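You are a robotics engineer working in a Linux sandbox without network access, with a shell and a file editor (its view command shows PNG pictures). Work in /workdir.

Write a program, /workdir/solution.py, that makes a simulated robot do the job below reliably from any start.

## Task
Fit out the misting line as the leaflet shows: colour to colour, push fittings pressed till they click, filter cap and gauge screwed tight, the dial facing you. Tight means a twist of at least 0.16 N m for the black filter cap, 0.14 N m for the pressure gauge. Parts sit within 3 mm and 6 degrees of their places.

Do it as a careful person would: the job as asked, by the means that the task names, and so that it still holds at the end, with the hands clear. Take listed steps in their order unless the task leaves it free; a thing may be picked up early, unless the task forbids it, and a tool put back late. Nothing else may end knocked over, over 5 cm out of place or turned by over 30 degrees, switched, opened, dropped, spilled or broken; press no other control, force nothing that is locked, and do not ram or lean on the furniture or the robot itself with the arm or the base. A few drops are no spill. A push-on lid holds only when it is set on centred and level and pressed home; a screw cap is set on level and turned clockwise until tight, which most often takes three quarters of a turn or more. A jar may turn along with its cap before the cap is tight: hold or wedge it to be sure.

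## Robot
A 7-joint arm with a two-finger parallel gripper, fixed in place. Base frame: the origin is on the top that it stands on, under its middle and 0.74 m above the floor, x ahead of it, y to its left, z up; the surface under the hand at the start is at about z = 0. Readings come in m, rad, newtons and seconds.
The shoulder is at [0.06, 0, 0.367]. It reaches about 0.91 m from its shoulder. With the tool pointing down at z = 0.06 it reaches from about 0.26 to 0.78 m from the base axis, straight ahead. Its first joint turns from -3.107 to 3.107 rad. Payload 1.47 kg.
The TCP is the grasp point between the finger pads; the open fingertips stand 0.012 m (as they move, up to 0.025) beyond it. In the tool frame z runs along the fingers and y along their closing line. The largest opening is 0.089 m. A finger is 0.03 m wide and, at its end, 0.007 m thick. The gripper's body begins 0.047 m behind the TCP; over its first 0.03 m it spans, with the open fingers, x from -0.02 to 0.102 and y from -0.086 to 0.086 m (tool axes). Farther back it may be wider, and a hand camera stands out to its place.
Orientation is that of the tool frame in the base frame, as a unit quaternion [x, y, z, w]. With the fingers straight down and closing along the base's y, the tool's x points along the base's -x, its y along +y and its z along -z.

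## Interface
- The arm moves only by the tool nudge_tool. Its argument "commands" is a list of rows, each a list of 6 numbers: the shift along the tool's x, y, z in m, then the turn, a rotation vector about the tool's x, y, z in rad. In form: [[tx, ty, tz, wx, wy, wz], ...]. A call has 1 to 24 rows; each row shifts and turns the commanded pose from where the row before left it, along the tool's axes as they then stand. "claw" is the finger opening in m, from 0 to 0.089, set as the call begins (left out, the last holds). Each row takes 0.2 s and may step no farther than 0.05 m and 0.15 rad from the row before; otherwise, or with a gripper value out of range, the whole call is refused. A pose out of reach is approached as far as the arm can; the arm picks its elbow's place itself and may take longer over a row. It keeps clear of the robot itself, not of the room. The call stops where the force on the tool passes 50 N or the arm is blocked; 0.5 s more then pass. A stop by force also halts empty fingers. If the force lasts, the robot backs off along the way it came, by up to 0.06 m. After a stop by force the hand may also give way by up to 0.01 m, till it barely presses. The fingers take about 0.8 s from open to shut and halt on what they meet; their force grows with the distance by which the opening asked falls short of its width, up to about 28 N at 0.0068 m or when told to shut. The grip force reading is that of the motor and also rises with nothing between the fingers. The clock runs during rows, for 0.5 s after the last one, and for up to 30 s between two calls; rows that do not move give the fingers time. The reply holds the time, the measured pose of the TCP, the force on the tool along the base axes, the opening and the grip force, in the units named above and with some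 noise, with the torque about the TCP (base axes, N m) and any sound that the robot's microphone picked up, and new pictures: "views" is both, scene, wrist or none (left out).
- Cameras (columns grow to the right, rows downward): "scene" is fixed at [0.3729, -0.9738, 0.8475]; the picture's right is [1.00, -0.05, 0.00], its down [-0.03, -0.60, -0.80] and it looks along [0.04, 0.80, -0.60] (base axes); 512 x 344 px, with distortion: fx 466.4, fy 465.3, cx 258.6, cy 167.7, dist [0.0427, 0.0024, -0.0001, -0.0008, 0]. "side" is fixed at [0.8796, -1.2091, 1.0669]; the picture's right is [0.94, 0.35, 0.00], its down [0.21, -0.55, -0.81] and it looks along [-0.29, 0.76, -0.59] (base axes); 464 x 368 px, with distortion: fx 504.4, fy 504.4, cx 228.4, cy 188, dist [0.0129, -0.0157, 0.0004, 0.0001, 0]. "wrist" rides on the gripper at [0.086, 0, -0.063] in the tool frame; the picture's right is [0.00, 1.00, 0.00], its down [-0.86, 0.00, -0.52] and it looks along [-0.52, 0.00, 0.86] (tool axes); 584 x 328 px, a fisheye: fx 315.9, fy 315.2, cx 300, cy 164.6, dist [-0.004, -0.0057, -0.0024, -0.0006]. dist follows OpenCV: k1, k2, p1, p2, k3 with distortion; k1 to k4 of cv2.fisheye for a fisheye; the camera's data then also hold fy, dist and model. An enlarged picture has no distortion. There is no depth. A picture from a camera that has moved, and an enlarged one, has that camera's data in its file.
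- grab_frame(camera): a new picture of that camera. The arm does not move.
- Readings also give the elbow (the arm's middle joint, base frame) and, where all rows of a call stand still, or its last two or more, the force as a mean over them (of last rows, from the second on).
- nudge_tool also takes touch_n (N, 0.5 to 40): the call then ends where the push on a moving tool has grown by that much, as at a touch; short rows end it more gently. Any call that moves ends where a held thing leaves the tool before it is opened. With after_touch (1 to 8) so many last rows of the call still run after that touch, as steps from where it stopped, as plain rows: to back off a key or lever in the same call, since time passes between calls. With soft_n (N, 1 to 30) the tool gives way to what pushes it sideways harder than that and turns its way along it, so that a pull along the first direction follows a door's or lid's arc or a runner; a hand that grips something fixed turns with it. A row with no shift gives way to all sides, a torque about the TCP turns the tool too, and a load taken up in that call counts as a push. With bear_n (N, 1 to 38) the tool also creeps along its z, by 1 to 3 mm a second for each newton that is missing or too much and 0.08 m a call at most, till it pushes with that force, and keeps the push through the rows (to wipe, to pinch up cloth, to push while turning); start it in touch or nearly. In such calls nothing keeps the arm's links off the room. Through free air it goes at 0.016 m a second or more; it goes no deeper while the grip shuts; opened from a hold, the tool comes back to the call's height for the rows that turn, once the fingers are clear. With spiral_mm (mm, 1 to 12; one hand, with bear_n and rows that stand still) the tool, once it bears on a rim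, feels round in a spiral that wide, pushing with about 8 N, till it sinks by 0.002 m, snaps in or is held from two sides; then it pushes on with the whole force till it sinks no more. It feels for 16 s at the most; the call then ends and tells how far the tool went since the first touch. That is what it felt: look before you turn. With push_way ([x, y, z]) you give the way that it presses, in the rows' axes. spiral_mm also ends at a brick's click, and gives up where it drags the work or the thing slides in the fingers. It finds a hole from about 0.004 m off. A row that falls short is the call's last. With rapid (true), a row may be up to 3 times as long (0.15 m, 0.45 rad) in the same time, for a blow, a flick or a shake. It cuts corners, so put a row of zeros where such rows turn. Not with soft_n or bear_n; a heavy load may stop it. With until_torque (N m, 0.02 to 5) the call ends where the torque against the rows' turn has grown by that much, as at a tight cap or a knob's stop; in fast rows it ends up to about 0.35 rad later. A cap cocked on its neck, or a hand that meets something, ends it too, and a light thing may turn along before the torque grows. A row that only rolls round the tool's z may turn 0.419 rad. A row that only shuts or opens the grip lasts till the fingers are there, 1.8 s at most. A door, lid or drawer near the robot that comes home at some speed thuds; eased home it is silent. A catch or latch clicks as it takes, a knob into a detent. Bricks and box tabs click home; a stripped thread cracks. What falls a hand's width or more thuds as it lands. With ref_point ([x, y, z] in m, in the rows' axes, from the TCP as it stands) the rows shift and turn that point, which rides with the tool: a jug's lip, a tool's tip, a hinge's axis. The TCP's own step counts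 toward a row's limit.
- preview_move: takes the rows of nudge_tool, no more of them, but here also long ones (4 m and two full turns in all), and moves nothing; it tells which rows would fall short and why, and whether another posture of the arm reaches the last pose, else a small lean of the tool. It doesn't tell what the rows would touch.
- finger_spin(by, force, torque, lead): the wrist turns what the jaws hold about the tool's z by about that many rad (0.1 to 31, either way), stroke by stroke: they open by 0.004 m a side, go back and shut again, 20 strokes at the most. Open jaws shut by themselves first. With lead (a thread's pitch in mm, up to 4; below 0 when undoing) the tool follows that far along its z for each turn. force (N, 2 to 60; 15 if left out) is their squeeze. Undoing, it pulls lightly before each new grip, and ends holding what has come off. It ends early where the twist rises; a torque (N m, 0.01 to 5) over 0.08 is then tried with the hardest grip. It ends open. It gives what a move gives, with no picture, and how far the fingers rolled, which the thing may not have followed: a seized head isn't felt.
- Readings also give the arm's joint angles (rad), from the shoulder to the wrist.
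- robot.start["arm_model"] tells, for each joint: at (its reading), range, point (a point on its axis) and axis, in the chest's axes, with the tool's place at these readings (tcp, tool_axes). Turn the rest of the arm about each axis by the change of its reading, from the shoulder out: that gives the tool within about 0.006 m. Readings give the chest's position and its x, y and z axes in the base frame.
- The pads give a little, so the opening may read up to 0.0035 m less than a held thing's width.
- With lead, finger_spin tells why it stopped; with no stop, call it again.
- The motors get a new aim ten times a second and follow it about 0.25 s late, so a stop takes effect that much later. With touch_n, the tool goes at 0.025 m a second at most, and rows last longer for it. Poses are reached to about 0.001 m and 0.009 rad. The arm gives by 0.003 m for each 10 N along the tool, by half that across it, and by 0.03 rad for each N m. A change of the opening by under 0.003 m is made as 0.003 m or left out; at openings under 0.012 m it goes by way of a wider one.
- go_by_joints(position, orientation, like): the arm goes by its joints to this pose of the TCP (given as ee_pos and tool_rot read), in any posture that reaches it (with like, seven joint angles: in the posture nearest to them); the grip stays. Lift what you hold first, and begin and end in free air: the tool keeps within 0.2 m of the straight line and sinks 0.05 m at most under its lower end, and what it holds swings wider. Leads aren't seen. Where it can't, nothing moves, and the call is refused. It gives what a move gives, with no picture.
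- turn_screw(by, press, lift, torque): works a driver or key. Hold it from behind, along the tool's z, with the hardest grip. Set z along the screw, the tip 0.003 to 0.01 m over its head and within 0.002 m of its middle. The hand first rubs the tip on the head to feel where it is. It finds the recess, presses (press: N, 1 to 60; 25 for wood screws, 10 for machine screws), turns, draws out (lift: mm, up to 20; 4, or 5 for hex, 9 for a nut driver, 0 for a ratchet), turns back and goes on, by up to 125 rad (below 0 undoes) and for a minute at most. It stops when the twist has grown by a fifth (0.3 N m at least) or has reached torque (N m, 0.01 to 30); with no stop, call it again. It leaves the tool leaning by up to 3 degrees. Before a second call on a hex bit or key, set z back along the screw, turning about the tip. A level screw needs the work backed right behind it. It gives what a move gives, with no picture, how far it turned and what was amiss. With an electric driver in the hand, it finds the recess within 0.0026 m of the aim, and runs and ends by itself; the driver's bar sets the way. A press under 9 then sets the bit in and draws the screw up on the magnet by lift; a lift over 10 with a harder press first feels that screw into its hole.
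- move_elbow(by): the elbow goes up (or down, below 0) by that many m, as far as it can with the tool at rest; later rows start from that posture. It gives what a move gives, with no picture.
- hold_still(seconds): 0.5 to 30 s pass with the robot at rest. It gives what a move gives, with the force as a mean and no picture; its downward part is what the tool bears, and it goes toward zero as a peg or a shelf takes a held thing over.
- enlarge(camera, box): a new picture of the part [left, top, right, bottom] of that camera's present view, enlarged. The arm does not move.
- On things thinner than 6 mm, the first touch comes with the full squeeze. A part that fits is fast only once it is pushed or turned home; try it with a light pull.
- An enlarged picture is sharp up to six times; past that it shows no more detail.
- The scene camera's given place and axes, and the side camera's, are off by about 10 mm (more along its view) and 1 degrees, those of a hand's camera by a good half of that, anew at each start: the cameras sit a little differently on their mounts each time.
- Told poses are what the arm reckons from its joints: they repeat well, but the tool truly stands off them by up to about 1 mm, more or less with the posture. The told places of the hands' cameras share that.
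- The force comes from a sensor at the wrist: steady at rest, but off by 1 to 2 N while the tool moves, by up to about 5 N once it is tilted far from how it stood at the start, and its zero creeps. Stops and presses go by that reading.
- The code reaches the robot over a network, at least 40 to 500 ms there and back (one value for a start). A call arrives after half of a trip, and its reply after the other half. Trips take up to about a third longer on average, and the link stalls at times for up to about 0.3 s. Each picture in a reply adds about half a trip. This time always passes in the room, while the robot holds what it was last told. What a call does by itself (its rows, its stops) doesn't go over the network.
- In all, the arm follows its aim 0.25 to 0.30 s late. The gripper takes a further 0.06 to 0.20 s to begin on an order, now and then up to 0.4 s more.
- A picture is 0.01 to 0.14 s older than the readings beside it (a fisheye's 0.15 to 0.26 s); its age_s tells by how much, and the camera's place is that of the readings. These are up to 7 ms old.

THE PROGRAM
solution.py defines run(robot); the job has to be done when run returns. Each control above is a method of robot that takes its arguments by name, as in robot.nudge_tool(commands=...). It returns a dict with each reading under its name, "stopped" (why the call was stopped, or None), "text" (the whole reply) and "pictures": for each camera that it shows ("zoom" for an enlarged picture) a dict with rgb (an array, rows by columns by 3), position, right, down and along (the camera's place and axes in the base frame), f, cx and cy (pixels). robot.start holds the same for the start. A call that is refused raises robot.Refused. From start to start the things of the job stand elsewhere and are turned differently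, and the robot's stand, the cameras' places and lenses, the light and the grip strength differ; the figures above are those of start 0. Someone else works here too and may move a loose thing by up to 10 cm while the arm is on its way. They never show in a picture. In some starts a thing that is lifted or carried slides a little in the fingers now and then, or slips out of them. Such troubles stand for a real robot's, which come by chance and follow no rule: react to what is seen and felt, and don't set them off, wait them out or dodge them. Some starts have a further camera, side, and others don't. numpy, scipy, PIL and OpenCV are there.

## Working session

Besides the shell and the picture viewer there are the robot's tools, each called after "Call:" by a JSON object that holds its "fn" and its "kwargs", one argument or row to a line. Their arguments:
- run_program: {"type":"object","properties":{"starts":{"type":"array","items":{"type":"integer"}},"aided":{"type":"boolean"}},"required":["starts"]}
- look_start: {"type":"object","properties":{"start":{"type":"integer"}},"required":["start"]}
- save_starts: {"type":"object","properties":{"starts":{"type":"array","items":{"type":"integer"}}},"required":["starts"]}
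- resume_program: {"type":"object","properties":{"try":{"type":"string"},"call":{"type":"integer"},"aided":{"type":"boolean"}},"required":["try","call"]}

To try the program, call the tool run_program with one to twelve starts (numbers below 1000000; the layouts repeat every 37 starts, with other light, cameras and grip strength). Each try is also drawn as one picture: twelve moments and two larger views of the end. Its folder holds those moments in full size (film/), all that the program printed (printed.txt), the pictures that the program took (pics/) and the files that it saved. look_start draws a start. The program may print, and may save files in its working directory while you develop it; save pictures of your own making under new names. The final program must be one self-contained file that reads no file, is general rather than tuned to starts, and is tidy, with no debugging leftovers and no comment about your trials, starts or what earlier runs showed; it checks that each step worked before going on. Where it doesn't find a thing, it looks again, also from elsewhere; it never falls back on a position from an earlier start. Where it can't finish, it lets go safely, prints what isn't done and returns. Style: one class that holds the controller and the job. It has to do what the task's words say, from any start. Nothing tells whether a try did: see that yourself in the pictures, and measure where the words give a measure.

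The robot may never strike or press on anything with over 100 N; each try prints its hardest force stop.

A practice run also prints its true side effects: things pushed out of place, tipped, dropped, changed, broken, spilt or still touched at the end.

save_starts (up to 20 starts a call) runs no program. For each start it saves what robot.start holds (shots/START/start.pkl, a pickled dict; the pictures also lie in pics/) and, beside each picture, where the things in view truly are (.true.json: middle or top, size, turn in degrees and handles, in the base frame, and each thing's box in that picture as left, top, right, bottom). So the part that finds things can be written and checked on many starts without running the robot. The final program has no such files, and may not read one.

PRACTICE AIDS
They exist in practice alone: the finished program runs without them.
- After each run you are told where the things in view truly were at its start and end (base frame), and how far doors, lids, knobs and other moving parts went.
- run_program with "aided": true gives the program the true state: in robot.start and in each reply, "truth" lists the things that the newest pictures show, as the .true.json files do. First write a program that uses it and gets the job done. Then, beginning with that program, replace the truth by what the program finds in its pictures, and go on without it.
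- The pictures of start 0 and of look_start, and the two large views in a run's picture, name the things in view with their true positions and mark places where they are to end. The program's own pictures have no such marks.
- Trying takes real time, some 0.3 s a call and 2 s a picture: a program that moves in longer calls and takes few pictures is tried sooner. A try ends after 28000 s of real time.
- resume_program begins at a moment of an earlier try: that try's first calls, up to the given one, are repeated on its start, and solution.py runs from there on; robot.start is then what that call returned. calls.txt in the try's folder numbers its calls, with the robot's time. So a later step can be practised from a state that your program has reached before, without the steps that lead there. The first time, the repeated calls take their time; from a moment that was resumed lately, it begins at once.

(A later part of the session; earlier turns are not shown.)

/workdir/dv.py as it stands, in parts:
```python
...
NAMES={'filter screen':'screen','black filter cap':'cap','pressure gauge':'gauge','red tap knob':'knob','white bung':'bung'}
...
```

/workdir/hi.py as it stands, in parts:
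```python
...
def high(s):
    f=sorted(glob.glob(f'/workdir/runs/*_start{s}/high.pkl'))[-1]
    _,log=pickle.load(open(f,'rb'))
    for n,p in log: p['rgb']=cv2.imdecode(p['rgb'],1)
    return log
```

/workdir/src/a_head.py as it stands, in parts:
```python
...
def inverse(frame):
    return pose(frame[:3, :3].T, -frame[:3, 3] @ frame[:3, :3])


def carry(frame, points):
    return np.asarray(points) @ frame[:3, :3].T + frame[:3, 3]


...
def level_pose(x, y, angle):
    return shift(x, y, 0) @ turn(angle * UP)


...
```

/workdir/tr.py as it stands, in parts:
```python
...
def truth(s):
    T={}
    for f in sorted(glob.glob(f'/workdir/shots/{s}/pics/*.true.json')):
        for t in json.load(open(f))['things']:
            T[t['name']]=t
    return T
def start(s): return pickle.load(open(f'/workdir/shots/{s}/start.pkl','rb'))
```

```bash
cd /workdir && cat src/e_robot.py src/f_grasps.py
```

```text
# ---------------------------------------------------------------- the robot

FULL_OPENING = 0.089
JOINT_POINTS = np.array([[60, 0, 367], [60, 0, 367], [60, 0, 660], [112.5, 0, 660], [35, 0, 1002.5], [35, 0, 1002.5],
                         [-41, 0, 1099.5], [-41, 0, 1249.3]]) * MM
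JOINT_RANGES = np.array([[-3.05, 3.05], [-2.02, 2.05], [-3.05, 3.05], [-0.05, 3.15], [-3.05, 3.05], [-1.65, 3.1],
                         [-3.05, 3.05]])
# Balls round the links of the upright arm: the joint that carries it, middle and radius in mm.
ARM_BALLS = np.array([
    (1, 60, 0, 367, 68), (1, 60, 80, 367, 60), (1, 60, 70, 450, 62), (1, 60, 0, 510, 56), (2, 70, 0, 590, 56),
    (2, 112, 0, 660, 60), (3, 112, 70, 660, 55), (3, 80, 60, 720, 55), (3, 35, 10, 780, 50), (4, 35, 0, 840, 48),
    (4, 35, -25, 895, 48), (4, 35, -45, 950, 46), (4, 35, -50, 1002, 46), (5, 35, 5, 1002, 50), (5, -41, 0, 990, 46),
    (5, -5, 0, 1005, 48), (5, -41, 0, 1040, 44), (6, -41, 0, 1085, 44)])
HAND_BALLS = np.array([(0, 0, -110, 52), (0, 0, -55, 52), (0, 0, 0, 35), (92, 0, -76, 24)])
STAND = [block((-125, -125, 0), (145, 215, 100)), lathe([(100, 0, "any"), (100, 66, "any"), (430, 66, "any"),
                                                         (430, 0, "any")], shift(0.06, 0, 0), 20)]
POST = [block((-125, 145, 100), (-65, 205, 1000), step=100)]
MOUNT = pose(np.c_[[0, 1, 0], [-0.8556, 0, -0.5177], [-0.5177, 0, 0.8556]], (0.0855, 0, -0.063))


def knuckle_swing(opening):
    return np.arcsin((35.465 - (88.9 - opening / MM) / 2) / 55)


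def finger_tip(opening):
    """How far the fingertips stand beyond the TCP."""
    return (55 * np.cos(knuckle_swing(opening)) - 30) * MM


@lru_cache(None)
def hand_shape(opening_mm):
    """The hand in the tool frame; the finger ends come first."""
    half, tip = opening_mm / 2, finger_tip(opening_mm * MM) / MM
    swing = knuckle_swing(opening_mm * MM)
    shape = [block((-15.5, s * half, tip - 21), (15.5, s * (half + 7), tip), step=4) for s in (1, -1)]
    for s in (1, -1):
        knuckle = shift(0, s * 0.035, -0.091) @ turn(-s * swing * EAST)
        shape += [block((-15.5, s * half, tip - 40), (15.5, s * (half + 14), tip - 21), step=6),
                  block((-16, s * half, tip - 55), (16, s * (half + 22), tip - 39), step=7),
                  block((-16, s * (half + 5), tip - 69), (16, s * (half + 33), tip - 52), step=8),
                  block((-7, s * -6, 0), (7, s * 24, 48), frame=knuckle)]
    return shape + [
        block((-24, -53, -80), (24, 53, -47)), block((-32, -53, -115), (32, 53, -80), step=14),
        block((-39, -50, -150), (39, 50, -115), step=14), block((-61, -22, -130), (-36, 22, -73), step=14),
        block((-14, -14, -30), (14, 14, 0), frame=MOUNT), block((-7, 0, -28), (7, 85, -12), frame=MOUNT)]


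@lru_cache(None)
def hand_points(opening_mm):
    """Points on the hand, and the margin that each keeps for the coarseness of the model."""
    ends, rest = hull_points(hand_shape(opening_mm)[:2]), hull_points(hand_shape(opening_mm)[2:])
    return np.vstack([ends, rest]), np.r_[np.zeros(len(ends)), 4 * MM * ramp(rest[:, 2], 0, -0.06)]


def hand_gaps(frames, opening, obstacles, reach=0.015):
    """How far the hand, at each of frames, keeps off the obstacles."""
    points, margins = hand_points(round(opening / MM))
    return (distance(obstacles, carry_each(frames, points), reach + 4 * MM) - margins).min(1)


def link_frames(joints):
    """For rows of joint angles: the turn and the joint point of every link, then those of the tool."""
    rot, point = np.tile(np.eye(3), (len(joints), 1, 1)), np.tile(JOINT_POINTS[0], (len(joints), 1))
    rots, points = [], []
    for j, angle in enumerate(joints.T[..., None]):
        a, b = ((0, 1), (2, 0))[j % 2]
        cos, sin, first, second, rot = np.cos(angle), np.sin(angle), rot[..., a], rot[..., b], rot.copy()
        rot[..., a], rot[..., b] = cos * first + sin * second, cos * second - sin * first
        rots.append(rot)
        points.append(point)
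        point = point + rot @ (JOINT_POINTS[j + 1] - JOINT_POINTS[j])
    return np.stack(rots + [rot * [-1, -1, 1]], 1), np.stack(points + [point], 1)


def tool_frames(joints):
    rots, points = link_frames(np.atleast_2d(joints))
    frames = np.tile(np.eye(4), (len(rots), 1, 1))
    frames[:, :3, :3], frames[:, :3, 3] = rots[:, -1], points[:, -1]
    return frames


def jacobians(rots, points):
    axes = np.stack([rots[:, j, :, 2 - j % 2] for j in range(7)], 1)
    return np.concatenate([np.cross(axes, points[:, -1:] - points[:, :-1]), axes], 2).transpose(0, 2, 1)


def arm_balls(rots, points):
    link = ARM_BALLS[:, 0]
    return points[:, link] + np.einsum("nbij,bj->nbi", rots[:, link], ARM_BALLS[:, 1:4] * MM - JOINT_POINTS[link])


def solve_joints(frames, joints, rounds=30, relax=1.0):
    """Joint angles that bring the tool to frames, starting from joints, and what each misses by."""
    joints, scale = np.array(joints, float), np.repeat([1, 0.3], 3)
    for left in range(rounds, -1, -1):
        rots, points = link_frames(joints)
        spin = Rotation.from_matrix(frames[:, :3, :3] @ rots[:, -1].transpose(0, 2, 1)).as_rotvec()
        error = np.c_[frames[:, :3, 3] - points[:, -1], spin] * scale
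        if not left:
            return joints, np.linalg.norm(error, axis=1)
        jacobian = jacobians(rots, points) * scale[:, None]
        drift = np.clip(joints, *(JOINT_RANGES.T + [[0.4], [-0.4]])) - joints
        drift[:, 2] -= 0.1 * joints[:, 2]
        drift *= 0.5 * relax * (left > 6)
        push = np.linalg.solve(jacobian @ jacobian.transpose(0, 2, 1) + 1e-4 * np.eye(6),
                               error[..., None] - jacobian @ drift[..., None])
        step = drift + (jacobian.transpose(0, 2, 1) @ push)[..., 0]
        joints += step / np.maximum(1, 2 * abs(step).max(1, keepdims=True))
        if relax:
            joints[:, ::2] = wrap(joints[:, ::2])
        joints[:, 1::2] = np.clip(joints[:, 1::2], *JOINT_RANGES[1::2].T)


def moved_joints(joints, frames):
    """Joint angles at frames that lie near the tool's pose at joints, without a change of posture."""
    return solve_joints(frames, np.broadcast_to(joints, (len(frames), 7)), 12, 0)


def arm_gaps(joints, obstacles):
    """How far the arm's links keep off the obstacles, the bench, the robot's stand and the robot itself."""
    rots, points = link_frames(joints)
    balls, radii = arm_balls(rots, points), ARM_BALLS[:, 4] * MM
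    hand = HAND_BALLS[:, :3] * MM @ rots[:, -1].transpose(0, 2, 1) + points[:, -1:]
    room = np.minimum(distance(obstacles + STAND, balls[:, 8:], 0.12), balls[:, 8:, 2]) - radii[8:]
    post = distance(POST, balls, 0.12) - radii - 0.015
    wrist = np.linalg.norm(balls[:, 11:, None] - balls[:, None, :5], axis=3) - radii[11:, None] - radii[:5]
    folded = np.linalg.norm(hand[:, :, None] - balls[:, None, :12], axis=3) - HAND_BALLS[:, 3:] * MM - radii[:12]
    return np.min([gaps.reshape(len(joints), -1).min(1) for gaps in (room, post, wrist, folded)], axis=0)


def strain(joints, obstacles):
    """The cost of postures: near joint limits, stretched out, twisted or close to something."""
    margins = np.minimum(joints - JOINT_RANGES[:, 0], JOINT_RANGES[:, 1] - joints) + [0, 0, 0, 0.1, 0, 0, 0]
    gaps = arm_gaps(joints, obstacles)
    cost = (ramp(margins, 0.5, 0.1).sum(1) + 1.5 * ramp(gaps, 0.05, 0.01) + ramp(joints[:, 3], 0.8, 0.3)
            + 0.15 * abs(joints[:, 2]) + 0.1 * abs(joints[:, 4]))
    return np.where((margins.min(1) > 0.12) & (gaps > 0.01) & (joints[:, 3] > 0.3), cost, np.inf)


def postures(frames, obstacles, now):
    """The best joint angles for each of frames and their cost, infinite where there are none."""
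    seeds = np.array([(-0.7 * swing, 0.2, swing, 1.9, roll, 1, 0)
                      for swing in (-0.8, 0, 0.8) for roll in (-1.5, 0, 1.5, 3)])
    wrists = carry_each(frames, -0.25 * UP[None])[:, 0]
    seeds = seeds + np.arctan2(wrists[:, 1], wrists[:, 0] - JOINT_POINTS[0, 0])[:, None, None] * np.eye(7)[0]
    joints, miss = solve_joints(np.repeat(frames, seeds.shape[1], 0), seeds.reshape(-1, 7))
    cost = np.where(miss < 1e-3, strain(joints, obstacles) + 0.02 * abs(joints - now).sum(1), np.inf)
    best = cost.reshape(len(frames), -1).argmin(1) + np.arange(len(frames)) * seeds.shape[1]
    return joints[best], cost[best]


# ---------------------------------------------------------------- grasps

PITCHES = np.radians(np.arange(-165, 181, 15))
BENCH = [block((-2000, -2000, -100), (2000, 2000, 0), step=2000)]


def pinches(name):
    """Ways to pinch a part: closing direction, middle and half length of the line of touch, width, cost."""
    ways = []
    for low, high, radius, cost in PARTS[name].bands:
        touch = 8 * EAST if low == high else (high - low) / 2 * UP
        ways.append((NORTH, (low + high) / 2 * UP * MM, touch * MM, 2 * radius * MM, cost))
    if name == "gauge":
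        ways += [(np.array([0, np.cos(a), np.sin(a)]), middle_of(name), 8 * MM * EAST, 44 * MM, 0.5)
                 for a in (-0.8, -0.4, 0.4, 0.8)]
    elif length_of(name) < 0.07:
        ways.append((UP, middle_of(name), 4 * MM * EAST, length_of(name), 0.8))
    return ways


@lru_cache(None)
def grasps_of(name):
    """Tool poses in the part's frame at which the pads hold it and the hand touches it nowhere else."""
    found = []
    for way, (closing, middle, touch, width, cost) in enumerate(pinches(name)):
        tip, line = finger_tip(width), middle + np.linspace(-1, 1, 17)[:, None] * touch
        points, margins = hand_points(round(width / MM))
        for index, pitch in enumerate(PITCHES):
            base = pose(pos=middle) @ turn(pitch * closing) @ pose(np.c_[-EAST, closing, np.cross(closing, EAST)])
            for side, depth in itertools.product((0, -4, 4, -8, 8, -11, 11), (3, 4.5, 6, 8, 10, 13)):
                frame = base @ shift(side * MM, 0, depth * MM - tip)
                local = carry(inverse(frame), line)
                inside = np.minimum(15 * MM - abs(local[:, 0]), tip - local[:, 2])
                held = np.mean(inside > 1.5 * MM) * 2 * np.linalg.norm(touch)
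                if held > 5 * MM and inside.max() > 3.5 * MM and (
                        distance(SHAPES[name], carry(frame, points), 5 * MM) - margins).min() > -0.7 * MM:
                    price = cost + ramp(held, 0.013, 0.004) + 0.6 * ramp(inside.mean(), 0.008, 0.001) + 0.01 * abs(side)
                    found += [SimpleNamespace(frame=frame, width=width, opening=min(width + slack, FULL_OPENING),
                                              cost=price + extra, family=way * len(PITCHES) + index)
                              for slack, extra in ((14 * MM, 0), (7 * MM, 0.5))]
    return sorted(found, key=lambda grasp: grasp.cost)


def twins(name, frame):
    """Poses in which a resting part looks the same, each with the cost of gripping it that way."""
    axis = frame[:3, 2]
    if name == "gauge":
        return [(frame @ turn(roll * UP), 0) for roll in (0, np.pi)]
    if abs(axis[2]) > 0.7:
        return [(frame @ turn(roll * UP), 0) for roll in spaced(0, 2 * np.pi, 0.27)]
    return [(aimed(axis, UP, frame[:3, 3]) @ turn((roll + lean) * UP), 2 * abs(lean))
            for roll in (0, np.pi) for lean in (0, -0.25, 0.25, -0.5, 0.5)]


def stances(grasps, poses, obstacles, now, hover):
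    """What each grasp costs at each of a part's poses, which come with costs of their own.

    The table holds lower bounds from the arm's postures. Its function best(g) also weighs how close
    the hand comes to things, and gives the least cost of grasp g and the index of that pose.
    """
    frames = np.array([frame for frame, _ in poses]) @ np.array([grasp.frame for grasp in grasps])[:, None]
    corners = np.array([[(x, side * (grasp.width / 2 + 7 * MM), finger_tip(grasp.width))
                         for x in (-15.5 * MM, 15.5 * MM) for side in (1, -1)] for grasp in grasps])
    lowest = np.einsum("gpj,gcj->gpc", frames[:, :, 2, :3], corners).min(2) + frames[:, :, 2, 3]
    usable = (lowest > 1.3 * MM) & (frames[:, :, 2, 3] - 0.15 * frames[:, :, 2, 2] > 0.06) & (frames[:, :, 2, 2] < 0.1)
    bounds, joints = np.full(usable.shape, np.inf), np.zeros(usable.shape + (7,))
    rows, columns = np.nonzero(usable)
    if len(rows):
        families = np.array([grasp.family for grasp in grasps])
        _, first, group = np.unique(families[rows] * len(poses) + columns, return_index=True, return_inverse=True)
        sample_frames = frames[rows[first], columns[first]]
        angles, cost = postures(sample_frames, obstacles, now)
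        above, miss = solve_joints(shift(0, 0, hover) @ sample_frames, angles, 8, 0)
        cost = np.where((miss < 1e-3) & np.isfinite(strain(above, obstacles)), cost, np.inf)
        tilt = np.arccos(np.clip(-sample_frames[:, 2, 2], -1, 1))
        bounds[rows, columns], joints[rows, columns] = (cost + 0.6 * tilt ** 2)[group], angles[group]
        bounds += [cost for _, cost in poses]

    @lru_cache(None)
    def best(g):
        grasp, least = grasps[g], (np.inf, None)
        for p in np.argsort(bounds[g]):
            if bounds[g, p] >= least[0]:
                break
            least = min(least, (bounds[g, p] + crowding(frames[g, p], grasp, obstacles), p), key=lambda pair: pair[0])
        return least

    return SimpleNamespace(bounds=bounds, frames=frames, joints=joints, best=best)


def crowding(frame, grasp, obstacles):
    """The cost of how close the hand comes to things as it comes down to frame and shuts."""
    gap = hand_gaps(frame[None], grasp.opening, obstacles + STAND)[0]
    if gap < MM or hand_gaps(frame[None], grasp.width, BENCH)[0] < 1.2 * MM:
        return np.inf
    gap = min(gap, hand_gaps(frame[None], grasp.width, obstacles)[0], hand_gaps(
        np.array([shift(0, 0, height) @ frame for height in (0.015, 0.035)]), grasp.opening, obstacles + STAND).min())
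    return np.inf if gap < MM else 0.5 * ramp(gap, 0.015, 0.005) + 1.5 * ramp(gap, 0.005, 0.001)


def cheapest(grasps, *tables):
    """The grasp that costs least over the tables: its cost and index."""
    bounds = np.array([grasp.cost for grasp in grasps]) + sum(table.bounds.min(1) for table in tables)
    least = (np.inf, None)
    for g in np.argsort(bounds):
        if bounds[g] >= least[0] - 0.1:
            break
        cost = grasps[g].cost
        for table in tables:
            cost += table.best(g)[0] if cost < least[0] else 0
        least = min(least, (cost, g), key=lambda pair: pair[0])
    return least
```

```bash
cd /workdir && cat ex.py dev.py dv.py tr.py viz.py hi.py mont.py; cat solution.py | head -80
```

```text
from dev import *
import core as C
L0=C.shift(0.3981,0.0022,0)@C.turn(-np.pi/4*C.UP)
def lp(x,z=0,y=0): return C.carry(L0,np.array([x,y,z])*1e-3)
def tip(w):
    y=0.035465-(0.0889-w)/2; return 0.012+np.sqrt(0.055**2-y*y)-0.042
class X(B):
    def sh(s,tag=''):
        r=s.last
        ex={k:v for k,v in r.items() if k not in('stopped','text','clock','ee_pos','tool_rot','wrist_force','ft_torque','opening','gripper_force','joint angles','elbow',"joints allow a turn about the tool's z of",'chest position','chest axes','truth','pictures','arm_model')}
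        print(tag,'t%.0f'%r['clock'],np.array(r['ee_pos'])*1000,'F',r['wrist_force'],'T',r['ft_torque'],'op',r['opening'],'g',r['gripper_force'],r['stopped'] or '',ex or '')
    def n(s,rows,**k): return s.upd(s.r.nudge_tool(commands=[[float(v) for v in x] for x in rows],**k))
    def to(s,p,R=None):
        R=s.R if R is None else R
        s.go(p,R,still=1); s.go(p,R,still=1)
    def push(s,d,n=1,still=2,**k):
        v=s.R.T@np.asarray(d,float)/n
        return s.n([list(v)+[0,0,0]]*n+[[0]*6]*still,**k)
    def pick(s,xy,z,w,yaw,wo=None,hi=0.2):
        R=down(yaw); s.grip(wo or w+0.016); s.jgo(np.r_[xy,hi],R); s.to(np.r_[xy,z+tip(w)],R); s.grip(0.0); s.n([[0]*6]*2); s.sh('grip'); s.go(np.r_[xy,hi],R); s.sh('lift')
    def pic(s,X,half=0.035): return s.zoom(np.asarray(X),half)
def brief(s,tag):
    r=s.last; ex={k:v for k,v in r.items() if k not in('stopped','text','clock','ee_pos','tool_rot','wrist_force','ft_torque','opening','gripper_force','joint angles','elbow',"joints allow a turn about the tool's z of",'chest position','chest axes','truth','pictures','arm_model','mean force') and not k.startswith('stopped')}
    print(tag,np.array(r['ee_pos'])*1000,r.get('mean force',r['wrist_force']),r['ft_torque'],r['opening'],(r['stopped'] or '')[:60],ex or '')
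X.b=brief
import numpy as np, cv2, json, pickle
from scipy.spatial.transform import Rotation as Ro
np.set_printoptions(precision=4,suppress=True,linewidth=160)
Z=np.array([0,0,1.])
def unit(v): v=np.asarray(v,float); return v/np.linalg.norm(v)
def rv(v): return Ro.from_rotvec(v).as_matrix()
def loadcam(f):
    c=json.load(open(f+'.json')); c={k:(np.array(v) if isinstance(v,list) else v) for k,v in c.items()}
    c['rgb']=cv2.imread(f+'.png')[:,:,::-1]; return c
def camR(c): return np.array([c['right'],c['down'],c['along']]).T
def proj(c,X):
    X=np.atleast_2d(X); p=(X-c['position'])@camR(c); x=p[:,:2]/p[:,2:]
    if c.get('model')=='fisheye':
        r=np.linalg.norm(x,axis=1,keepdims=True)+1e-12;t=np.arctan(r);k=c['dist'];x=x/r*t*(1+k[0]*t**2+k[1]*t**4+k[2]*t**6+k[3]*t**8)
    elif c.get('model')=='radial':
        r2=(x**2).sum(1,keepdims=True);k=c['dist'];x=x*(1+k[0]*r2+k[1]*r2**2)
    return x*[c['f'],c.get('fy',c['f'])]+[c['cx'],c['cy']]
def ray(c,uv):
    uv=np.atleast_2d(np.asarray(uv,float));x=(uv-[c['cx'],c['cy']])/[c['f'],c.get('fy',c['f'])]
    if c.get('model')=='fisheye':
        r=np.linalg.norm(x,axis=1,keepdims=True)+1e-12;t=r.copy();k=c['dist']
        for _ in range(6): t=r/(1+k[0]*t**2+k[1]*t**4+k[2]*t**6+k[3]*t**8)
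        x=x/r*np.tan(t)
    elif c.get('model')=='radial':
        x0=x.copy();k=c['dist']
        for _ in range(6): r2=(x**2).sum(1,keepdims=True);x=x0/(1+k[0]*r2+k[1]*r2**2)
    d=np.c_[x,np.ones(len(x))]@camR(c).T
    return d/np.linalg.norm(d,axis=1,keepdims=True)
def onz(c,uv,z):
    d=ray(c,uv);return c['position']+d*((z-c['position'][2])/d[:,2:])
def tri(obs):
    A=np.zeros((3,3));b=np.zeros(3)
    for c,uv in obs:
        d=ray(c,uv)[0];M=np.eye(3)-np.outer(d,d);A+=M;b+=M@c['position']
    return np.linalg.solve(A,b)
def down(yaw):
    "tool down, camera side (tool x) toward yaw"
    x=np.array([np.cos(yaw),np.sin(yaw),0]);z=-Z;return np.array([x,np.cross(z,x),z]).T
def frame(z,xhint):
    z=unit(z);x=unit(xhint-z*(z@xhint));return np.array([x,np.cross(z,x),z]).T
class B:
    def __init__(s,robot):
        s.r=robot; s.last=robot.start; s.upd(robot.start)
    def upd(s,r):
        if 'ee_pos' in r:
            s.last=r; s.p=np.array(r['ee_pos']); s.R=Ro.from_quat(r['tool_rot']).as_matrix()
        return r
    def show(s,tag=''):
        r=s.last; print(tag,'t',r['clock'],'p',r['ee_pos'],'F',r['wrist_force'],'T',r['ft_torque'],'op',r['opening'],'g',r['gripper_force'],'stop',r['stopped'],{k:v for k,v in r.items() if k not in('stopped','text','clock','ee_pos','tool_rot','wrist_force','ft_torque','opening','gripper_force','joint angles','elbow',"joints allow a turn about the tool's z of",'chest position','chest axes','truth','pictures','arm_model')})
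    def rows(s,p,R,step=0.04,turn=0.14,n=None):
        w=Ro.from_matrix(s.R.T@R).as_rotvec();d=np.asarray(p)-s.p
        n=n or int(max(1,np.ceil(np.linalg.norm(d)/step),np.ceil(np.linalg.norm(w)/turn)))
        return [list((s.R@rv(w*i/n)).T@d/n)+list(w/n) for i in range(n)]
    def go(s,p,R=None,step=0.04,still=0,**k):
        R=s.R if R is None else R
        rows=s.rows(p,R,step)+[[0]*6]*still
        for i in range(0,len(rows),24):
            r=s.upd(s.r.nudge_tool(commands=[[float(v) for v in x] for x in rows[i:i+24]],**k))
            if r['stopped']: break
        return r
    def grip(s,w,**k): return s.upd(s.r.nudge_tool(commands=[[0]*6],claw=w,**k))
    def joints(s,p,R,like=None):
        k={} if like is None else dict(like=[float(v) for v in like])
        return s.upd(s.r.go_by_joints(position=[float(v) for v in p],orientation=[float(v) for v in Ro.from_matrix(R).as_quat()],**k))
    def wcam(s):
        c=dict(s.r.start['pictures']['wrist']) if 'wrist' in s.r.start.get('pictures',{}) else dict(f=315.9,fy=315.2,cx=300,cy=164.6,dist=[-0.004,-0.0057,-0.0024,-0.0006],model='fisheye')
        c['position']=s.p+s.R@[0.0852,0,-0.063];c['right']=s.R@[0,1,0];c['down']=s.R@[-.8556,0,-.5177];c['along']=s.R@[-.5177,0,.8556];return c
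    def zoom(s,X,half,cam='wrist'):
        c=s.wcam() if cam=='wrist' else s.cams[cam]
        u=proj(c,X)[0];h=half*c['f']/np.linalg.norm(X-c['position'])
        W,H=(584,328) if cam=='wrist' else c['rgb'].shape[1::-1]
        box=[max(0,u[0]-h),max(0,u[1]-h),min(W,u[0]+h),min(H,u[1]+h)]
        return s.r.enlarge(camera=cam,box=[int(round(v)) for v in box])['pictures']['zoom']
    def viewpose(s,X,dist,az,tilt,off=0.15):
        "camera at dist from X, standing toward azimuth az, tilt from the vertical; X is off rad above the picture's middle"
        e=np.array([np.cos(az)*np.sin(tilt),np.sin(az)*np.sin(tilt),np.cos(tilt)])
        R=down(az)@rv([0,-(tilt+off-0.544),0])
        return X+dist*e-R@[0.0852,0,-0.063],R

PT=np.array([[.06,0,.367],[.06,0,.367],[.06,0,.66],[.1125,0,.66],[.035,0,1.0025],[.035,0,1.0025],[-.041,0,1.0995],[-.041,0,1.2493]])
AX=np.array([[0,0,1.],[0,1,0],[0,0,1],[0,1,0],[0,0,1],[0,1,0],[0,0,1]])
LIM=np.array([[-3.05433, 3.05433], [-2.02458, 2.05949], [-3.05433, 3.05433], [-0.05236, 3.15905], [-3.05433, 3.05433], [-1.65806, 3.10669], [-3.05433, 3.05433]])
def fk(q):
    q=np.atleast_2d(q);n=len(q);R=np.tile(np.eye(3),(n,1,1));p=np.tile(PT[0],(n,1));P=[];A=[]
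    for j in range(7):
        P.append(p);A.append(R@AX[j]);R=R@Ro.from_rotvec(q[:,j:j+1]*AX[j]).as_matrix();p=p+R@(PT[j+1]-PT[j])
    return p,R*[-1,-1,1],np.stack(P,1),np.stack(A,1)
def ik(p,R,q,it=60,pull=0.1):
    q=np.array(q,float);mid=np.array([0,0,0,1.6,0,1.2,0]);w=np.array([.1,.1,1,0,.3,0,.1])
    for i in range(it):
        t,Q,P,A=fk(q);e=np.c_[p-t,0.3*Ro.from_matrix(R@Q.transpose(0,2,1)).as_rotvec()]
        J=np.concatenate([np.cross(A,t[:,None]-P),0.3*A],2).transpose(0,2,1)
        g=(pull*w*(mid-q)+np.maximum(LIM[:,0]+.35-q,0)*.5-np.maximum(q-LIM[:,1]+.35,0)*.5)*(i<it-8)
        e2=e-(J@g[...,None])[...,0]
        d=g+(J.transpose(0,2,1)@np.linalg.solve(J@J.transpose(0,2,1)+1e-4*np.eye(6),e2[...,None]))[...,0]
        q=np.clip(q+d*np.minimum(1,.5/np.abs(d).max(1,keepdims=True).clip(1e-9)),LIM[:,0]+.05,LIM[:,1]-.05)
    return q,np.linalg.norm(e,axis=1)
def best_q(p,R,q0=None):
    a=np.arctan2(p[1],p[0]-.06)
    S=np.array([[a-q3*.7,0,q3,1.8,q5,1.2,q7] for q3 in(-.8,0,.8) for q5 in (-1.2,0,1.2) for q7 in(-2,0,2)])
    q,e=ik(p,R,S);el=fk(q)[2][:,3,2]
    c=(e>1e-3)*100-5*el+(np.maximum(LIM[:,0]+.35-q,0)+np.maximum(q-LIM[:,1]+.35,0)).sum(1)*5+.3*abs(q[:,2])+.2*abs(q[:,4])
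    if q0 is not None: c=c+.05*abs(q-q0).sum(1)
    i=c.argmin();return q[i] if e[i]<1e-3 else None
def jgo(s,p,R):
    q=best_q(p,R,np.array(s.last['joint angles']))
    if q is None: print('no ik',p); return False
    try: s.joints(p,R,q)
    except s.r.Refused as e: print('refused',e,q); return False
    print('jgo',q,np.array(s.last['joint angles'])-q,s.p-p,s.last['clock']); return True
B.jgo=jgo
from viz import *
import core as C, pickle, tr
from scipy.spatial.transform import Rotation as Ro
NAMES={'filter screen':'screen','black filter cap':'cap','pressure gauge':'gauge','red tap knob':'knob','white bung':'bung'}
for c in C.COLOURS: NAMES.update({c+' riser':c+' riser',c+' check valve':c+' valve',c+' mist nozzle':c+' nozzle'})
P8='/workdir/runs/008_start0/pics/%03d_zoom'; P9='/workdir/runs/009_start0/pics/%03d_zoom'
def lying(t,sign=1,off=0):
    h=t['size'][2]; ax=C.heading(np.radians(t['yaw']+off))*sign
    f=C.aimed(ax,C.UP,t['centre'])@C.shift(0,0,-h/2)
    return f
import json,glob,pickle
def truth(s):
    T={}
    for f in sorted(glob.glob(f'/workdir/shots/{s}/pics/*.true.json')):
        for t in json.load(open(f))['things']:
            T[t['name']]=t
    return T
def start(s): return pickle.load(open(f'/workdir/shots/{s}/start.pkl','rb'))
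import core as C, numpy as np, cv2
from dev import loadcam
from mont import mont
np.set_printoptions(precision=4,suppress=True,linewidth=160)
def draw(view,solids,screens=(),im=None,col=(255,0,255)):
    if im is None: im=np.ascontiguousarray(view.rgb[:,:,::-1].clip(0,255).astype(np.uint8))
    p,t=C.outline(solids,view.frame[:3,3],screens)
    if len(p):
        u,n=C.edge_normals(view,p,t); d=n[:,::-1]*[1,-1]*2
        for a,b in zip(u,d):
            if abs(a).max()<3000: cv2.line(im,tuple(((a-b)*16).astype(int).tolist()),tuple(((a+b)*16).astype(int).tolist()),col,1,cv2.LINE_AA,4)
    return im
from dev import *
import glob,tr
def high(s):
    f=sorted(glob.glob(f'/workdir/runs/*_start{s}/high.pkl'))[-1]
    _,log=pickle.load(open(f,'rb'))
    for n,p in log: p['rgb']=cv2.imdecode(p['rgb'],1)
    return log
import sys,cv2,numpy as np
def mont(files,out,cols=3,w=None,rot=False,scale=1.0,label=True):
    ims=[]
    for f in files:
        im=cv2.imread(f) if isinstance(f,str) else f.copy()
        if rot: im=np.ascontiguousarray(im[::-1,::-1])
        if scale!=1: im=cv2.resize(im,None,fx=scale,fy=scale,interpolation=cv2.INTER_CUBIC if scale>1 else cv2.INTER_AREA)
        if label and isinstance(f,str): cv2.putText(im,f.split('/')[-1][:-4],(3,14),cv2.FONT_HERSHEY_SIMPLEX,0.5,(255,0,255),1)
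        ims.append(im)
    H=max(i.shape[0] for i in ims);W=max(i.shape[1] for i in ims)
    rows=(len(ims)+cols-1)//cols
    o=np.zeros((rows*H,cols*W,3),np.uint8)
    for k,i in enumerate(ims):
        r,c=divmod(k,cols); o[r*H:r*H+i.shape[0],c*W:c*W+i.shape[1]]=i
    cv2.imwrite(out,o)
if __name__=='__main__':
    import argparse
    a=argparse.ArgumentParser();a.add_argument('files',nargs='+');a.add_argument('-o',default='/workdir/v/m.png');a.add_argument('-c',type=int,default=3);a.add_argument('-r',action='store_true');a.add_argument('-s',type=float,default=1)
    a=a.parse_args(); mont(a.files,a.o,a.c,rot=a.r,scale=a.s)
import sys; sys.path.insert(0,'/workdir')
from ex import *
def run(robot):
    s=X(robot); yaw=np.pi/4; R=down(yaw)
    for name,xy,z0,zt,w,x,rim,seat in (('knob',[0.4525,0.2308],0,0.012,0.036,-130,69,58),('bung',[0.3335,0.2322],0,0.013,0.022,160,66,54),('blue',[0.4432,0.1299],0.009,0.055,0.017,0,66,53)):
        s.pick(xy,zt,w,yaw,hi=0.22); off=s.last and zt-z0+tip(w)
        b=lp(x); s.go(np.r_[b[:2],0.22],R); s.to(np.r_[b[:2],rim/1000+0.002+off],R); s.b(name+' above'); s.pic(lp(x,rim),0.03)
        for i in range(14):
            s.push([0,0,-0.002]); s.b('cmd %d bot %.1f'%(rim-2*i,(s.p[2]-off)*1000))
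            if s.last['mean force'][2]>38 or s.last['stopped']: break
        s.pic(lp(x,rim),0.03)
        f=s.last['mean force'][2]
        s.push([0,0,f*0.0003]); s.b('relax')
        s.push([0,0,0.0015]); s.b('pull')
        s.push([0,0,-0.001]);
        s.grip(w+0.016); s.go(np.r_[b[:2],0.22],R); s.pic(lp(x,rim),0.03)
```

View /workdir/start0/pics/000_scene.png

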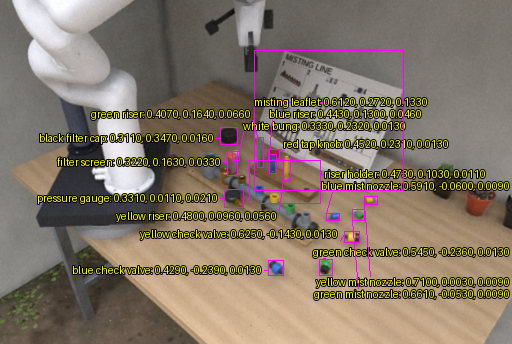

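```bash
cd /workdir && python3 - <<'P'
from dv import *
from hi import high
log=high(0)
for n,p in log[:14]:
    if n in('wide',) or n==log[1][0]: print(n,{k:v for k,v in p.items() if k!='rgb'})
print([n for n,p in log])
import numpy as np
for s in range(37):
    T=tr.truth(s)
    k=[n for n in T if n not in NAMES]
    if s==0: print(k, T[k[0]])
P
head -30 runs/013_start0/calls.txt; ls runs/013_start0; cat t10.py | head -60
```

```text
wide {'position': array([0.3123, 0.3363, 0.5492]), 'right': array([ 0.7971, -0.604 , -0.0022]), 'down': array([-0.604 , -0.7971, -0.0014]), 'along': array([-0.0008,  0.0025, -1.    ]), 'f': 315.9, 'cx': 300.0, 'cy': 164.6, 'fy': 315.2, 'dist': array([-0.004 , -0.0057, -0.0024, -0.0006]), 'model': 'fisheye', 'age_s': 0.166}
tile {'position': array([0.3123, 0.3363, 0.5492]), 'right': array([ 0.797 , -0.604 , -0.0022]), 'down': array([-0.604 , -0.797 , -0.0015]), 'along': array([-0.0008,  0.0025, -1.    ]), 'f': 453.4, 'cx': 291.8, 'cy': 293.1, 'age_s': 0.16}
wide {'position': array([0.4725, 0.0743, 0.55  ]), 'right': array([ 0.1759, -0.9844,  0.0001]), 'down': array([-0.9844, -0.1759, -0.0074]), 'along': array([ 0.0074,  0.0012, -1.    ]), 'f': 315.9, 'cx': 300.0, 'cy': 164.6, 'fy': 315.2, 'dist': array([-0.004 , -0.0057, -0.0024, -0.0006]), 'model': 'fisheye', 'age_s': 0.185}
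tile {'position': array([0.4725, 0.0743, 0.55  ]), 'right': array([ 0.1759, -0.9844,  0.0001]), 'down': array([-0.9844, -0.1759, -0.0073]), 'along': array([ 0.0073,  0.0012, -1.    ]), 'f': 453.4, 'cx': 291.8, 'cy': 293.1, 'age_s': 0.169}
['wide', 'tile', 'filter screen', 'black filter cap', 'white bung', 'wide', 'tile', 'pressure gauge', 'red tap knob', 'blue riser', 'yellow riser', 'green riser', 'blue mist nozzle', 'yellow mist nozzle', 'green mist nozzle', 'wide', 'tile', 'blue check valve', 'yellow check valve', 'green check valve']
['riser holder', 'misting leaflet'] {'name': 'riser holder', 'centre': [0.473, 0.103, 0.011], 'size': [0.22, 0.056, 0.022], 'yaw': -43.0, 'tilt': 0, 'foot_top_z': [0.0, 0.022], 'box': [217, 51, 346, 179]}
1 1.2 s nudge_tool
2 4.5 s go_by_joints
3 6.3 s nudge_tool
4 7.4 s nudge_tool
5 9.0 s nudge_tool
6 10.1 s nudge_tool
7 11.9 s nudge_tool
8 14.3 s nudge_tool
9 15.8 s nudge_tool
10 17.6 s nudge_tool
11 17.7 s enlarge
12 19.0 s nudge_tool
13 20.3 s nudge_tool
14 21.5 s nudge_tool
15 22.8 s nudge_tool
16 24.0 s nudge_tool
17 25.3 s nudge_tool
18 26.5 s nudge_tool
19 27.8 s nudge_tool
20 29.0 s nudge_tool
21 30.3 s nudge_tool
22 31.6 s nudge_tool
23 32.8 s nudge_tool
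24 34.1 s nudge_tool
25 34.2 s enlarge
26 35.5 s nudge_tool
27 36.7 s nudge_tool
28 38.0 s nudge_tool
29 39.5 s nudge_tool
30 40.9 s nudge_tool
calls.txt
film
film.png
pics
printed.txt
solution.py
from dv import *
from hi import high
import time,glob,json
ims=[]
for s in range(12):
    H=high(s);W=[p for n,p in H if n=='wide'];bal=C.white_balance(W)
    V=[C.make_view(w,np.eye(4),bal) for w in W]
    for v in V: v.cache['hand']=C.covered(v,C.placed(C.hand_shape(89)[:-2],v.told@C.inverse(C.MOUNT)))
    L=C.find_line(V);F,sc=C.find_leaflet(V,L);T=tr.truth(s)
    for f in glob.glob(f'runs/010_start{s}/**/*.true.json',recursive=True):
        for t in json.load(open(f))['things']: T.setdefault(t['name'],t)
    tp=lambda n:C.level_pose(*T[n]['centre'][:2],np.radians(T[n]['yaw'])) if n in T else None
    rel=lambda A,B:None if A is None or B is None else np.r_[(C.inverse(A)@B)[:2,3]*1000,np.degrees(C.bearing((C.inverse(A)@B)[:3,0]))].round(0)
    TF=tp('misting leaflet')
    print(s,rel(np.eye(4),L),'leaf',rel(L,F),'fit',rel(TF,F),round(sc,2),'holder',rel(L,tp('riser holder')),rel(L,tp('bung holder')),rel(F,tp('bung holder')))
    im=draw(V[1],C.placed(C.LINE,L)+C.placed(C.LEAFLET,F)); im[V[1].cache['hand']]//=2; ims.append(im)
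mont(ims[:6],'v/a.png',3)
for s in range(37):
    T=tr.truth(s)
    if 'bung holder' in T and 'misting leaflet' in T: print(s,rel(tp('misting leaflet'),tp('bung holder')),end=';')
```

```bash
cd /workdir && python3 - <<'P'
from dv import *
from hi import high
log=high(0)
for n,p in log[2:5]: print(n,{k:v for k,v in p.items() if k!='rgb'})
P
cat runs/010_start0/solution.py; grep -l "cal2" *.py; cat bun.py | head -50
```

```text
filter screen {'position': array([0.3123, 0.3363, 0.5492]), 'right': array([ 0.797 , -0.604 , -0.0022]), 'down': array([-0.604 , -0.797 , -0.0014]), 'along': array([-0.0009,  0.0025, -1.    ]), 'f': 2178.6, 'cx': -197.3, 'cy': -273.2, 'age_s': 0.177}
black filter cap {'position': array([0.3123, 0.3363, 0.5492]), 'right': array([ 0.7971, -0.604 , -0.0021]), 'down': array([-0.604 , -0.7971, -0.0014]), 'along': array([-0.0008,  0.0025, -1.    ]), 'f': 2178.6, 'cx': 316.6, 'cy': 327.8, 'age_s': 0.171}
white bung {'position': array([0.3123, 0.3363, 0.5492]), 'right': array([ 0.7971, -0.604 , -0.0022]), 'down': array([-0.604 , -0.7971, -0.0014]), 'along': array([-0.0009,  0.0025, -1.    ]), 'f': 2178.6, 'cx': -42.5, 'cy': 3.7, 'age_s': 0.165}
import sys; sys.path.insert(0,'/workdir')
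from dev import *
import tr
def run(robot):
    b=B(robot)
    s=min(range(39),key=lambda s:np.linalg.norm(np.array(tr.start(s)['ee_pos'])-b.p))
    T=tr.truth(s); todo={n:np.array(t['centre']) for n,t in T.items() if not any(k in n for k in('leaf','hold','pot'))}
    c=T['blue riser']['centre']; a0=np.arctan2(c[1],c[0]-.06)-0.15
    log=[]
    for da in [0.75,0,-0.75]:
        a=a0+da
        X=np.array([.06+.42*np.cos(a),.42*np.sin(a),0])
        p,R=b.viewpose(X,0.55,a,0.0,0.0)
        b.jgo(p,R); r=b.go(p,R,still=2,views='wrist'); log.append(('wide',r['pictures']['wrist']))
        log.append(('tile',robot.enlarge(camera='wrist',box=[136,0,464,328])['pictures']['zoom']))
        for n,x in list(todo.items()):
            az=np.arctan2(x[1],x[0]-.06)
            if abs(az-a)<0.375 or da*(az-a)>0:
                try: log.append((n,b.zoom(x,0.06 if 'riser' in n else 0.05))); del todo[n]
                except robot.Refused as e: print(n,e)
    import cv2
    for n,p in log: p['rgb']=cv2.imencode('.png',p['rgb'])[1]
    pickle.dump((s,log),open('high.pkl','wb'))
    print('done',s)
bun.py
t6.py
t7.py
from dv import *
import copy,glob
from types import SimpleNamespace as NS
MM=1e-3
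def rebuild(s,sec):
    n=C.lathe([(z/MM,r/MM,'any') for z,r in sec],s.frame,s.step/MM); return n
def bundle(objs,views,cor,reaches,fix=lambda k:1.0):
    # objs: list of NS(name,key,shape,frame,spread)
    P={};idx={}
    def reg(k,v,sd): 
        if k not in P: P[k]=[len(P),v,v,sd]
        return k
    for j in range(6): reg(('cor',j),0,[.003,.003,.003,.01,.01,.01][j])
    for o in objs:
        for j in range(6):
            if o.spread[j]: reg((o.name,'pose',j),0,o.spread[j])
        o.keys=[]
        for si,s in enumerate(o.shape):
            if s.section is None: o.keys.append(None);continue
            kk=o.key[si] if isinstance(o.key,list) else (o.key,si)
            o.keys.append([(reg((kk,'z',round(z/MM,2)),z,fix((kk,'z',round(z/MM,2)))*MM),reg((kk,'r',round(r/MM,2)),r,fix((kk,'r',round(r/MM,2)))*MM if r>0 else 1e-7)) for z,r in s.section])
    for vi,v in enumerate(views):
        for j in range(3): reg(('view',v.group,j),0,0.0003)
    N=len(P);x=np.array([p[1] for p in P.values()],float);x0=x.copy();sd=np.array([p[3] for p in P.values()])
    I=lambda k:P[k][0]
    def opose(o,x):
        st=np.array([x[I((o.name,'pose',j))] if o.spread[j] else 0 for j in range(6)])
        ax=C.shift(o.frame[:3,3]); return ax@C.screw(st)@C.inverse(ax)@o.frame
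    def vpose(v,x): return C.shift([x[I(('view',v.group,j))] for j in range(3)])@v.told@cor@C.screw(x[:6])
    for reach in reaches:
        for o in objs:
            o.now=[s if k is None else rebuild(s,[(x[I(a)],x[I(b)]) for a,b in k]) for s,k in zip(o.shape,o.keys)]
            o.pl=C.placed(o.now,opose(o,x))
        allS=[s for o in objs for s in o.pl]
        H=np.diag(1/sd**2);g=(x-x0)/sd**2;tot=0;cnt=0
        for v in views:
            v.frame=vpose(v,x)
            for o in objs:
                for s,s0,k in zip(o.pl,o.now,o.keys):
                    if k is None: continue
                    if not C.framed(v,C.project(v,C.carry(s.frame,s.middle)),-300): continue
                    p,t=C.outline([s],v.frame[:3,3],allS)
                    m=C.framed(v,C.project(v,p))&((p-v.frame[:3,3])@v.frame[:3,2]>0.03); p,t=p[m],t[m]
                    if len(p)<5: continue
                    ppm=C.pixels_per_metre(v,p.mean(0))
                    if ppm<3500: continue
                    M=C.match_edges(v,p,t,reach*MM)
                    loc=C.carry(C.inverse(s.frame),p);zr=np.c_[loc[:,2],np.hypot(loc[:,0],loc[:,1])];out=C.unit(loc*[1,1,0])
                    a,b=s.section[:-1],s.section[1:];d=b-a
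                    tt=np.clip(((zr[:,None]-a)*d).sum(2)/(d*d).sum(1),0,1);si=np.linalg.norm(a+tt[...,None]*d-zr[:,None],axis=2).argmin(1);tt=tt[np.arange(len(p)),si][:,None]
```

```bash
cd /workdir && python3 - <<'P'
from dv import *
for s in range(37):
    T=tr.truth(s); st=tr.start(s)
    P=np.array([t['centre'] for n,t in T.items() if n in NAMES])
    az=np.arctan2(P[:,1],P[:,0]-.06); r=np.hypot(P[:,1],P[:,0]-.06)
    e=st['ee_pos']; F=T.get('misting leaflet')
    wall=None
    if F:
        Fp=C.level_pose(*F['centre'][:2],np.radians(F['yaw']))
        wall=[round(C.carry(C.inverse(Fp),np.r_[.06+.42*np.cos(a),.42*np.sin(a),0])[1],2) for a in (np.arctan2(e[1],e[0]-.06)+d for d in(.6,0,-.6))]
    print(s,len(P),'ee',e,'az0 %.2f'%np.arctan2(e[1],e[0]-.06),'az %.2f..%.2f'%(az.min(),az.max()),'r %.2f..%.2f'%(r.min(),r.max()),F and F['yaw'],wall, st['tool_rot'])
P
```

```text
0 14 ee [0.3825, 0.1328, 0.3771] az0 0.39 az -0.57..0.94 r 0.27..0.65 -45.0 [np.float64(-0.17), np.float64(-0.19), np.float64(-0.35)] [0.0, 1.0, 0.0, 0.0]
1 14 ee [0.4239, 0.0264, 0.3082] az0 0.07 az -0.50..1.32 r 0.17..0.51 -45.0 [np.float64(-0.16), np.float64(-0.26), np.float64(-0.47)] [-0.002, 1.0, -0.002, -0.001]
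2 14 ee [0.4622, 0.0197, 0.2858] az0 0.05 az -1.46..0.65 r 0.18..0.64 -90.0 [np.float64(-0.19), np.float64(-0.1), np.float64(-0.16)] [0.0, 1.0, 0.0, 0.0]
3 14 ee [0.4496, -0.1111, 0.2875] az0 -0.28 az -1.32..0.19 r 0.21..0.65 -90.0 [np.float64(-0.17), np.float64(-0.17), np.float64(-0.3)] [-0.002, 1.0, -0.001, 0.001]
4 14 ee [0.2386, -0.2745, 0.3668] az0 -0.99 az -0.59..0.97 r 0.23..0.71 None None [0.0, 1.0, -0.001, 0.0]
5 14 ee [0.4966, -0.1938, 0.2924] az0 -0.42 az -1.51..0.58 r 0.19..0.64 -90.0 [np.float64(-0.11), np.float64(-0.14), np.float64(-0.3)] [-0.001, 1.0, 0.001, -0.001]
6 14 ee [0.4524, -0.0985, 0.3424] az0 -0.25 az -0.43..1.16 r 0.26..0.63 -45.0 [np.float64(-0.15), np.float64(-0.32), np.float64(-0.56)] [0.0, 1.0, 0.0, 0.0]
7 14 ee [0.4553, -0.0864, 0.3194] az0 -0.22 az -0.40..1.54 r 0.19..0.60 None None [0.0, 1.0, 0.002, 0.001]
8 14 ee [0.3822, -0.1822, 0.2707] az0 -0.51 az -0.50..1.32 r 0.26..0.63 None None [0.0, 1.0, 0.0, 0.0]
9 14 ee [0.4948, -0.2, 0.2748] az0 -0.43 az -0.40..1.40 r 0.18..0.56 None None [0.001, 1.0, 0.0, 0.0]
10 14 ee [0.2082, 0.3619, 0.3443] az0 1.18 az -0.68..1.55 r 0.15..0.56 -45.0 [np.float64(-0.36), np.float64(-0.21), np.float64(-0.18)] [0.0, 1.0, 0.0, 0.0]
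11 14 ee [0.3736, -0.2018, 0.3175] az0 -0.57 az -0.60..1.32 r 0.25..0.72 None None [0.0, 1.0, 0.0, 0.0]
12 14 ee [0.3578, 0.2997, 0.297] az0 0.79 az -0.46..1.29 r 0.24..0.71 -45.0 [np.float64(-0.24), np.float64(-0.17), np.float64(-0.24)] [0.0, 1.0, 0.0, -0.001]
13 14 ee [0.3913, -0.014, 0.3518] az0 -0.04 az -0.41..0.96 r 0.27..0.76 -46.0 [np.float64(-0.17), np.float64(-0.29), np.float64(-0.51)] [0.0, 1.0, 0.0, 0.0]
14 14 ee [0.4913, 0.0297, 0.3327] az0 0.07 az -0.55..1.50 r 0.26..0.66 -45.0 [np.float64(-0.17), np.float64(-0.27), np.float64(-0.48)] [0.0, 1.0, 0.0, 0.0]
15 14 ee [0.4565, -0.0749, 0.3152] az0 -0.19 az -1.54..0.02 r 0.15..0.57 -96.0 [np.float64(-0.18), np.float64(-0.13), np.float64(-0.22)] [0.0, 1.0, 0.002, -0.001]
16 14 ee [0.4486, 0.1725, 0.3573] az0 0.42 az 0.02..1.24 r 0.18..0.77 -89.0 [np.float64(-0.34), np.float64(-0.18), np.float64(-0.16)] [-0.001, 1.0, 0.0, 0.001]
17 14 ee [0.2837, 0.3183, 0.3249] az0 0.96 az -0.60..1.10 r 0.13..0.59 -45.0 [np.float64(-0.24), np.float64(-0.13), np.float64(-0.16)] [-0.001, 1.0, 0.0, 0.0]
18 14 ee [0.3109, -0.4086, 0.3677] az0 -1.02 az -1.48..0.32 r 0.25..0.76 -90.0 [np.float64(-0.19), np.float64(-0.35), np.float64(-0.59)] [-0.001, 1.0, 0.0, 0.0]
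19 14 ee [0.4623, -0.0102, 0.2818] az0 -0.03 az -0.55..1.02 r 0.21..0.67 -45.0 [np.float64(-0.13), np.float64(-0.25), np.float64(-0.47)] [0.0, 1.0, 0.0, 0.0]
20 14 ee [0.4625, -0.2046, 0.3508] az0 -0.47 az -1.57..0.58 r 0.27..0.69 -91.0 [np.float64(-0.15), np.float64(-0.19), np.float64(-0.36)] [0.0, 1.0, 0.0, 0.0]
21 14 ee [0.3304, 0.3648, 0.307] az0 0.93 az -0.89..1.32 r 0.23..0.66 -43.0 [np.float64(-0.2), np.float64(-0.1), np.float64(-0.14)] [0.0, 1.0, 0.0, 0.0]
22 14 ee [0.4569, 0.0749, 0.2865] az0 0.19 az -0.69..1.48 r 0.19..0.59 -48.0 [np.float64(-0.16), np.float64(-0.22), np.float64(-0.41)] [0.0, 1.0, 0.0, 0.0]
23 14 ee [0.3761, 0.1104, 0.3737] az0 0.34 az -0.52..1.28 r 0.24..0.60 -45.0 [np.float64(-0.17), np.float64(-0.21), np.float64(-0.38)] [0.0, 1.0, 0.0, 0.0]
24 14 ee [0.4619, 0.0342, 0.285] az0 0.08 az -0.58..1.45 r 0.21..0.63 -45.0 [np.float64(-0.12), np.float64(-0.22), np.float64(-0.43)] [0.0, 1.0, 0.0, 0.0]
25 14 ee [0.3378, 0.3974, 0.3687] az0 0.96 az -0.56..1.39 r 0.22..0.66 -42.0 [np.float64(-0.24), np.float64(-0.14), np.float64(-0.18)] [-0.002, 1.0, -0.002, 0.001]
26 14 ee [0.4624, 0.0235, 0.2987] az0 0.06 az -0.51..1.56 r 0.27..0.69 -41.0 [np.float64(-0.11), np.float64(-0.23), np.float64(-0.45)] [0.0, 1.0, -0.001, 0.0]
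27 14 ee [0.4909, 0.2105, 0.277] az0 0.45 az -1.08..0.61 r 0.18..0.68 None None [0.001, 1.0, 0.0, 0.0]
28 14 ee [0.4035, -0.3234, 0.306] az0 -0.76 az -1.68..0.94 r 0.20..0.60 -90.0 [np.float64(-0.06), np.float64(-0.17), np.float64(-0.38)] [0.0, 1.0, 0.0, 0.0]
29 14 ee [0.4185, -0.1763, 0.337] az0 -0.46 az -0.72..1.49 r 0.22..0.59 None None [-0.002, 1.0, -0.001, 0.0]
30 14 ee [0.3917, 0.0087, 0.363] az0 0.03 az -0.48..1.33 r 0.29..0.62 -43.0 [np.float64(-0.11), np.float64(-0.23), np.float64(-0.45)] [0.0, 1.0, 0.001, 0.001]
31 14 ee [0.1623, 0.3865, 0.2856] az0 1.31 az 0.23..1.47 r 0.31..0.71 -1.0 [np.float64(-0.22), np.float64(-0.2), np.float64(-0.33)] [0.001, 1.0, -0.001, -0.001]
32 14 ee [0.4688, -0.1824, 0.2741] az0 -0.42 az -1.33..0.82 r 0.16..0.64 -90.0 [np.float64(-0.15), np.float64(-0.18), np.float64(-0.35)] [-0.001, 1.0, 0.0, 0.0]
33 14 ee [0.4466, 0.2928, 0.3487] az0 0.65 az -0.95..1.19 r 0.26..0.65 -46.0 [np.float64(-0.17), np.float64(-0.12), np.float64(-0.22)] [0.0, 1.0, 0.0, 0.001]
34 14 ee [0.4468, 0.2262, 0.2879] az0 0.53 az -0.57..1.02 r 0.15..0.71 None None [-0.002, 1.0, -0.001, 0.0]
35 14 ee [0.2747, -0.2955, 0.3652] az0 -0.94 az -1.53..0.39 r 0.16..0.66 -90.0 [np.float64(-0.13), np.float64(-0.28), np.float64(-0.51)] [-0.001, 1.0, 0.0, 0.0]
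36 14 ee [0.388, -0.162, 0.3775] az0 -0.46 az -0.67..1.28 r 0.29..0.75 None None [0.0, 1.0, 0.0, 0.0]
```

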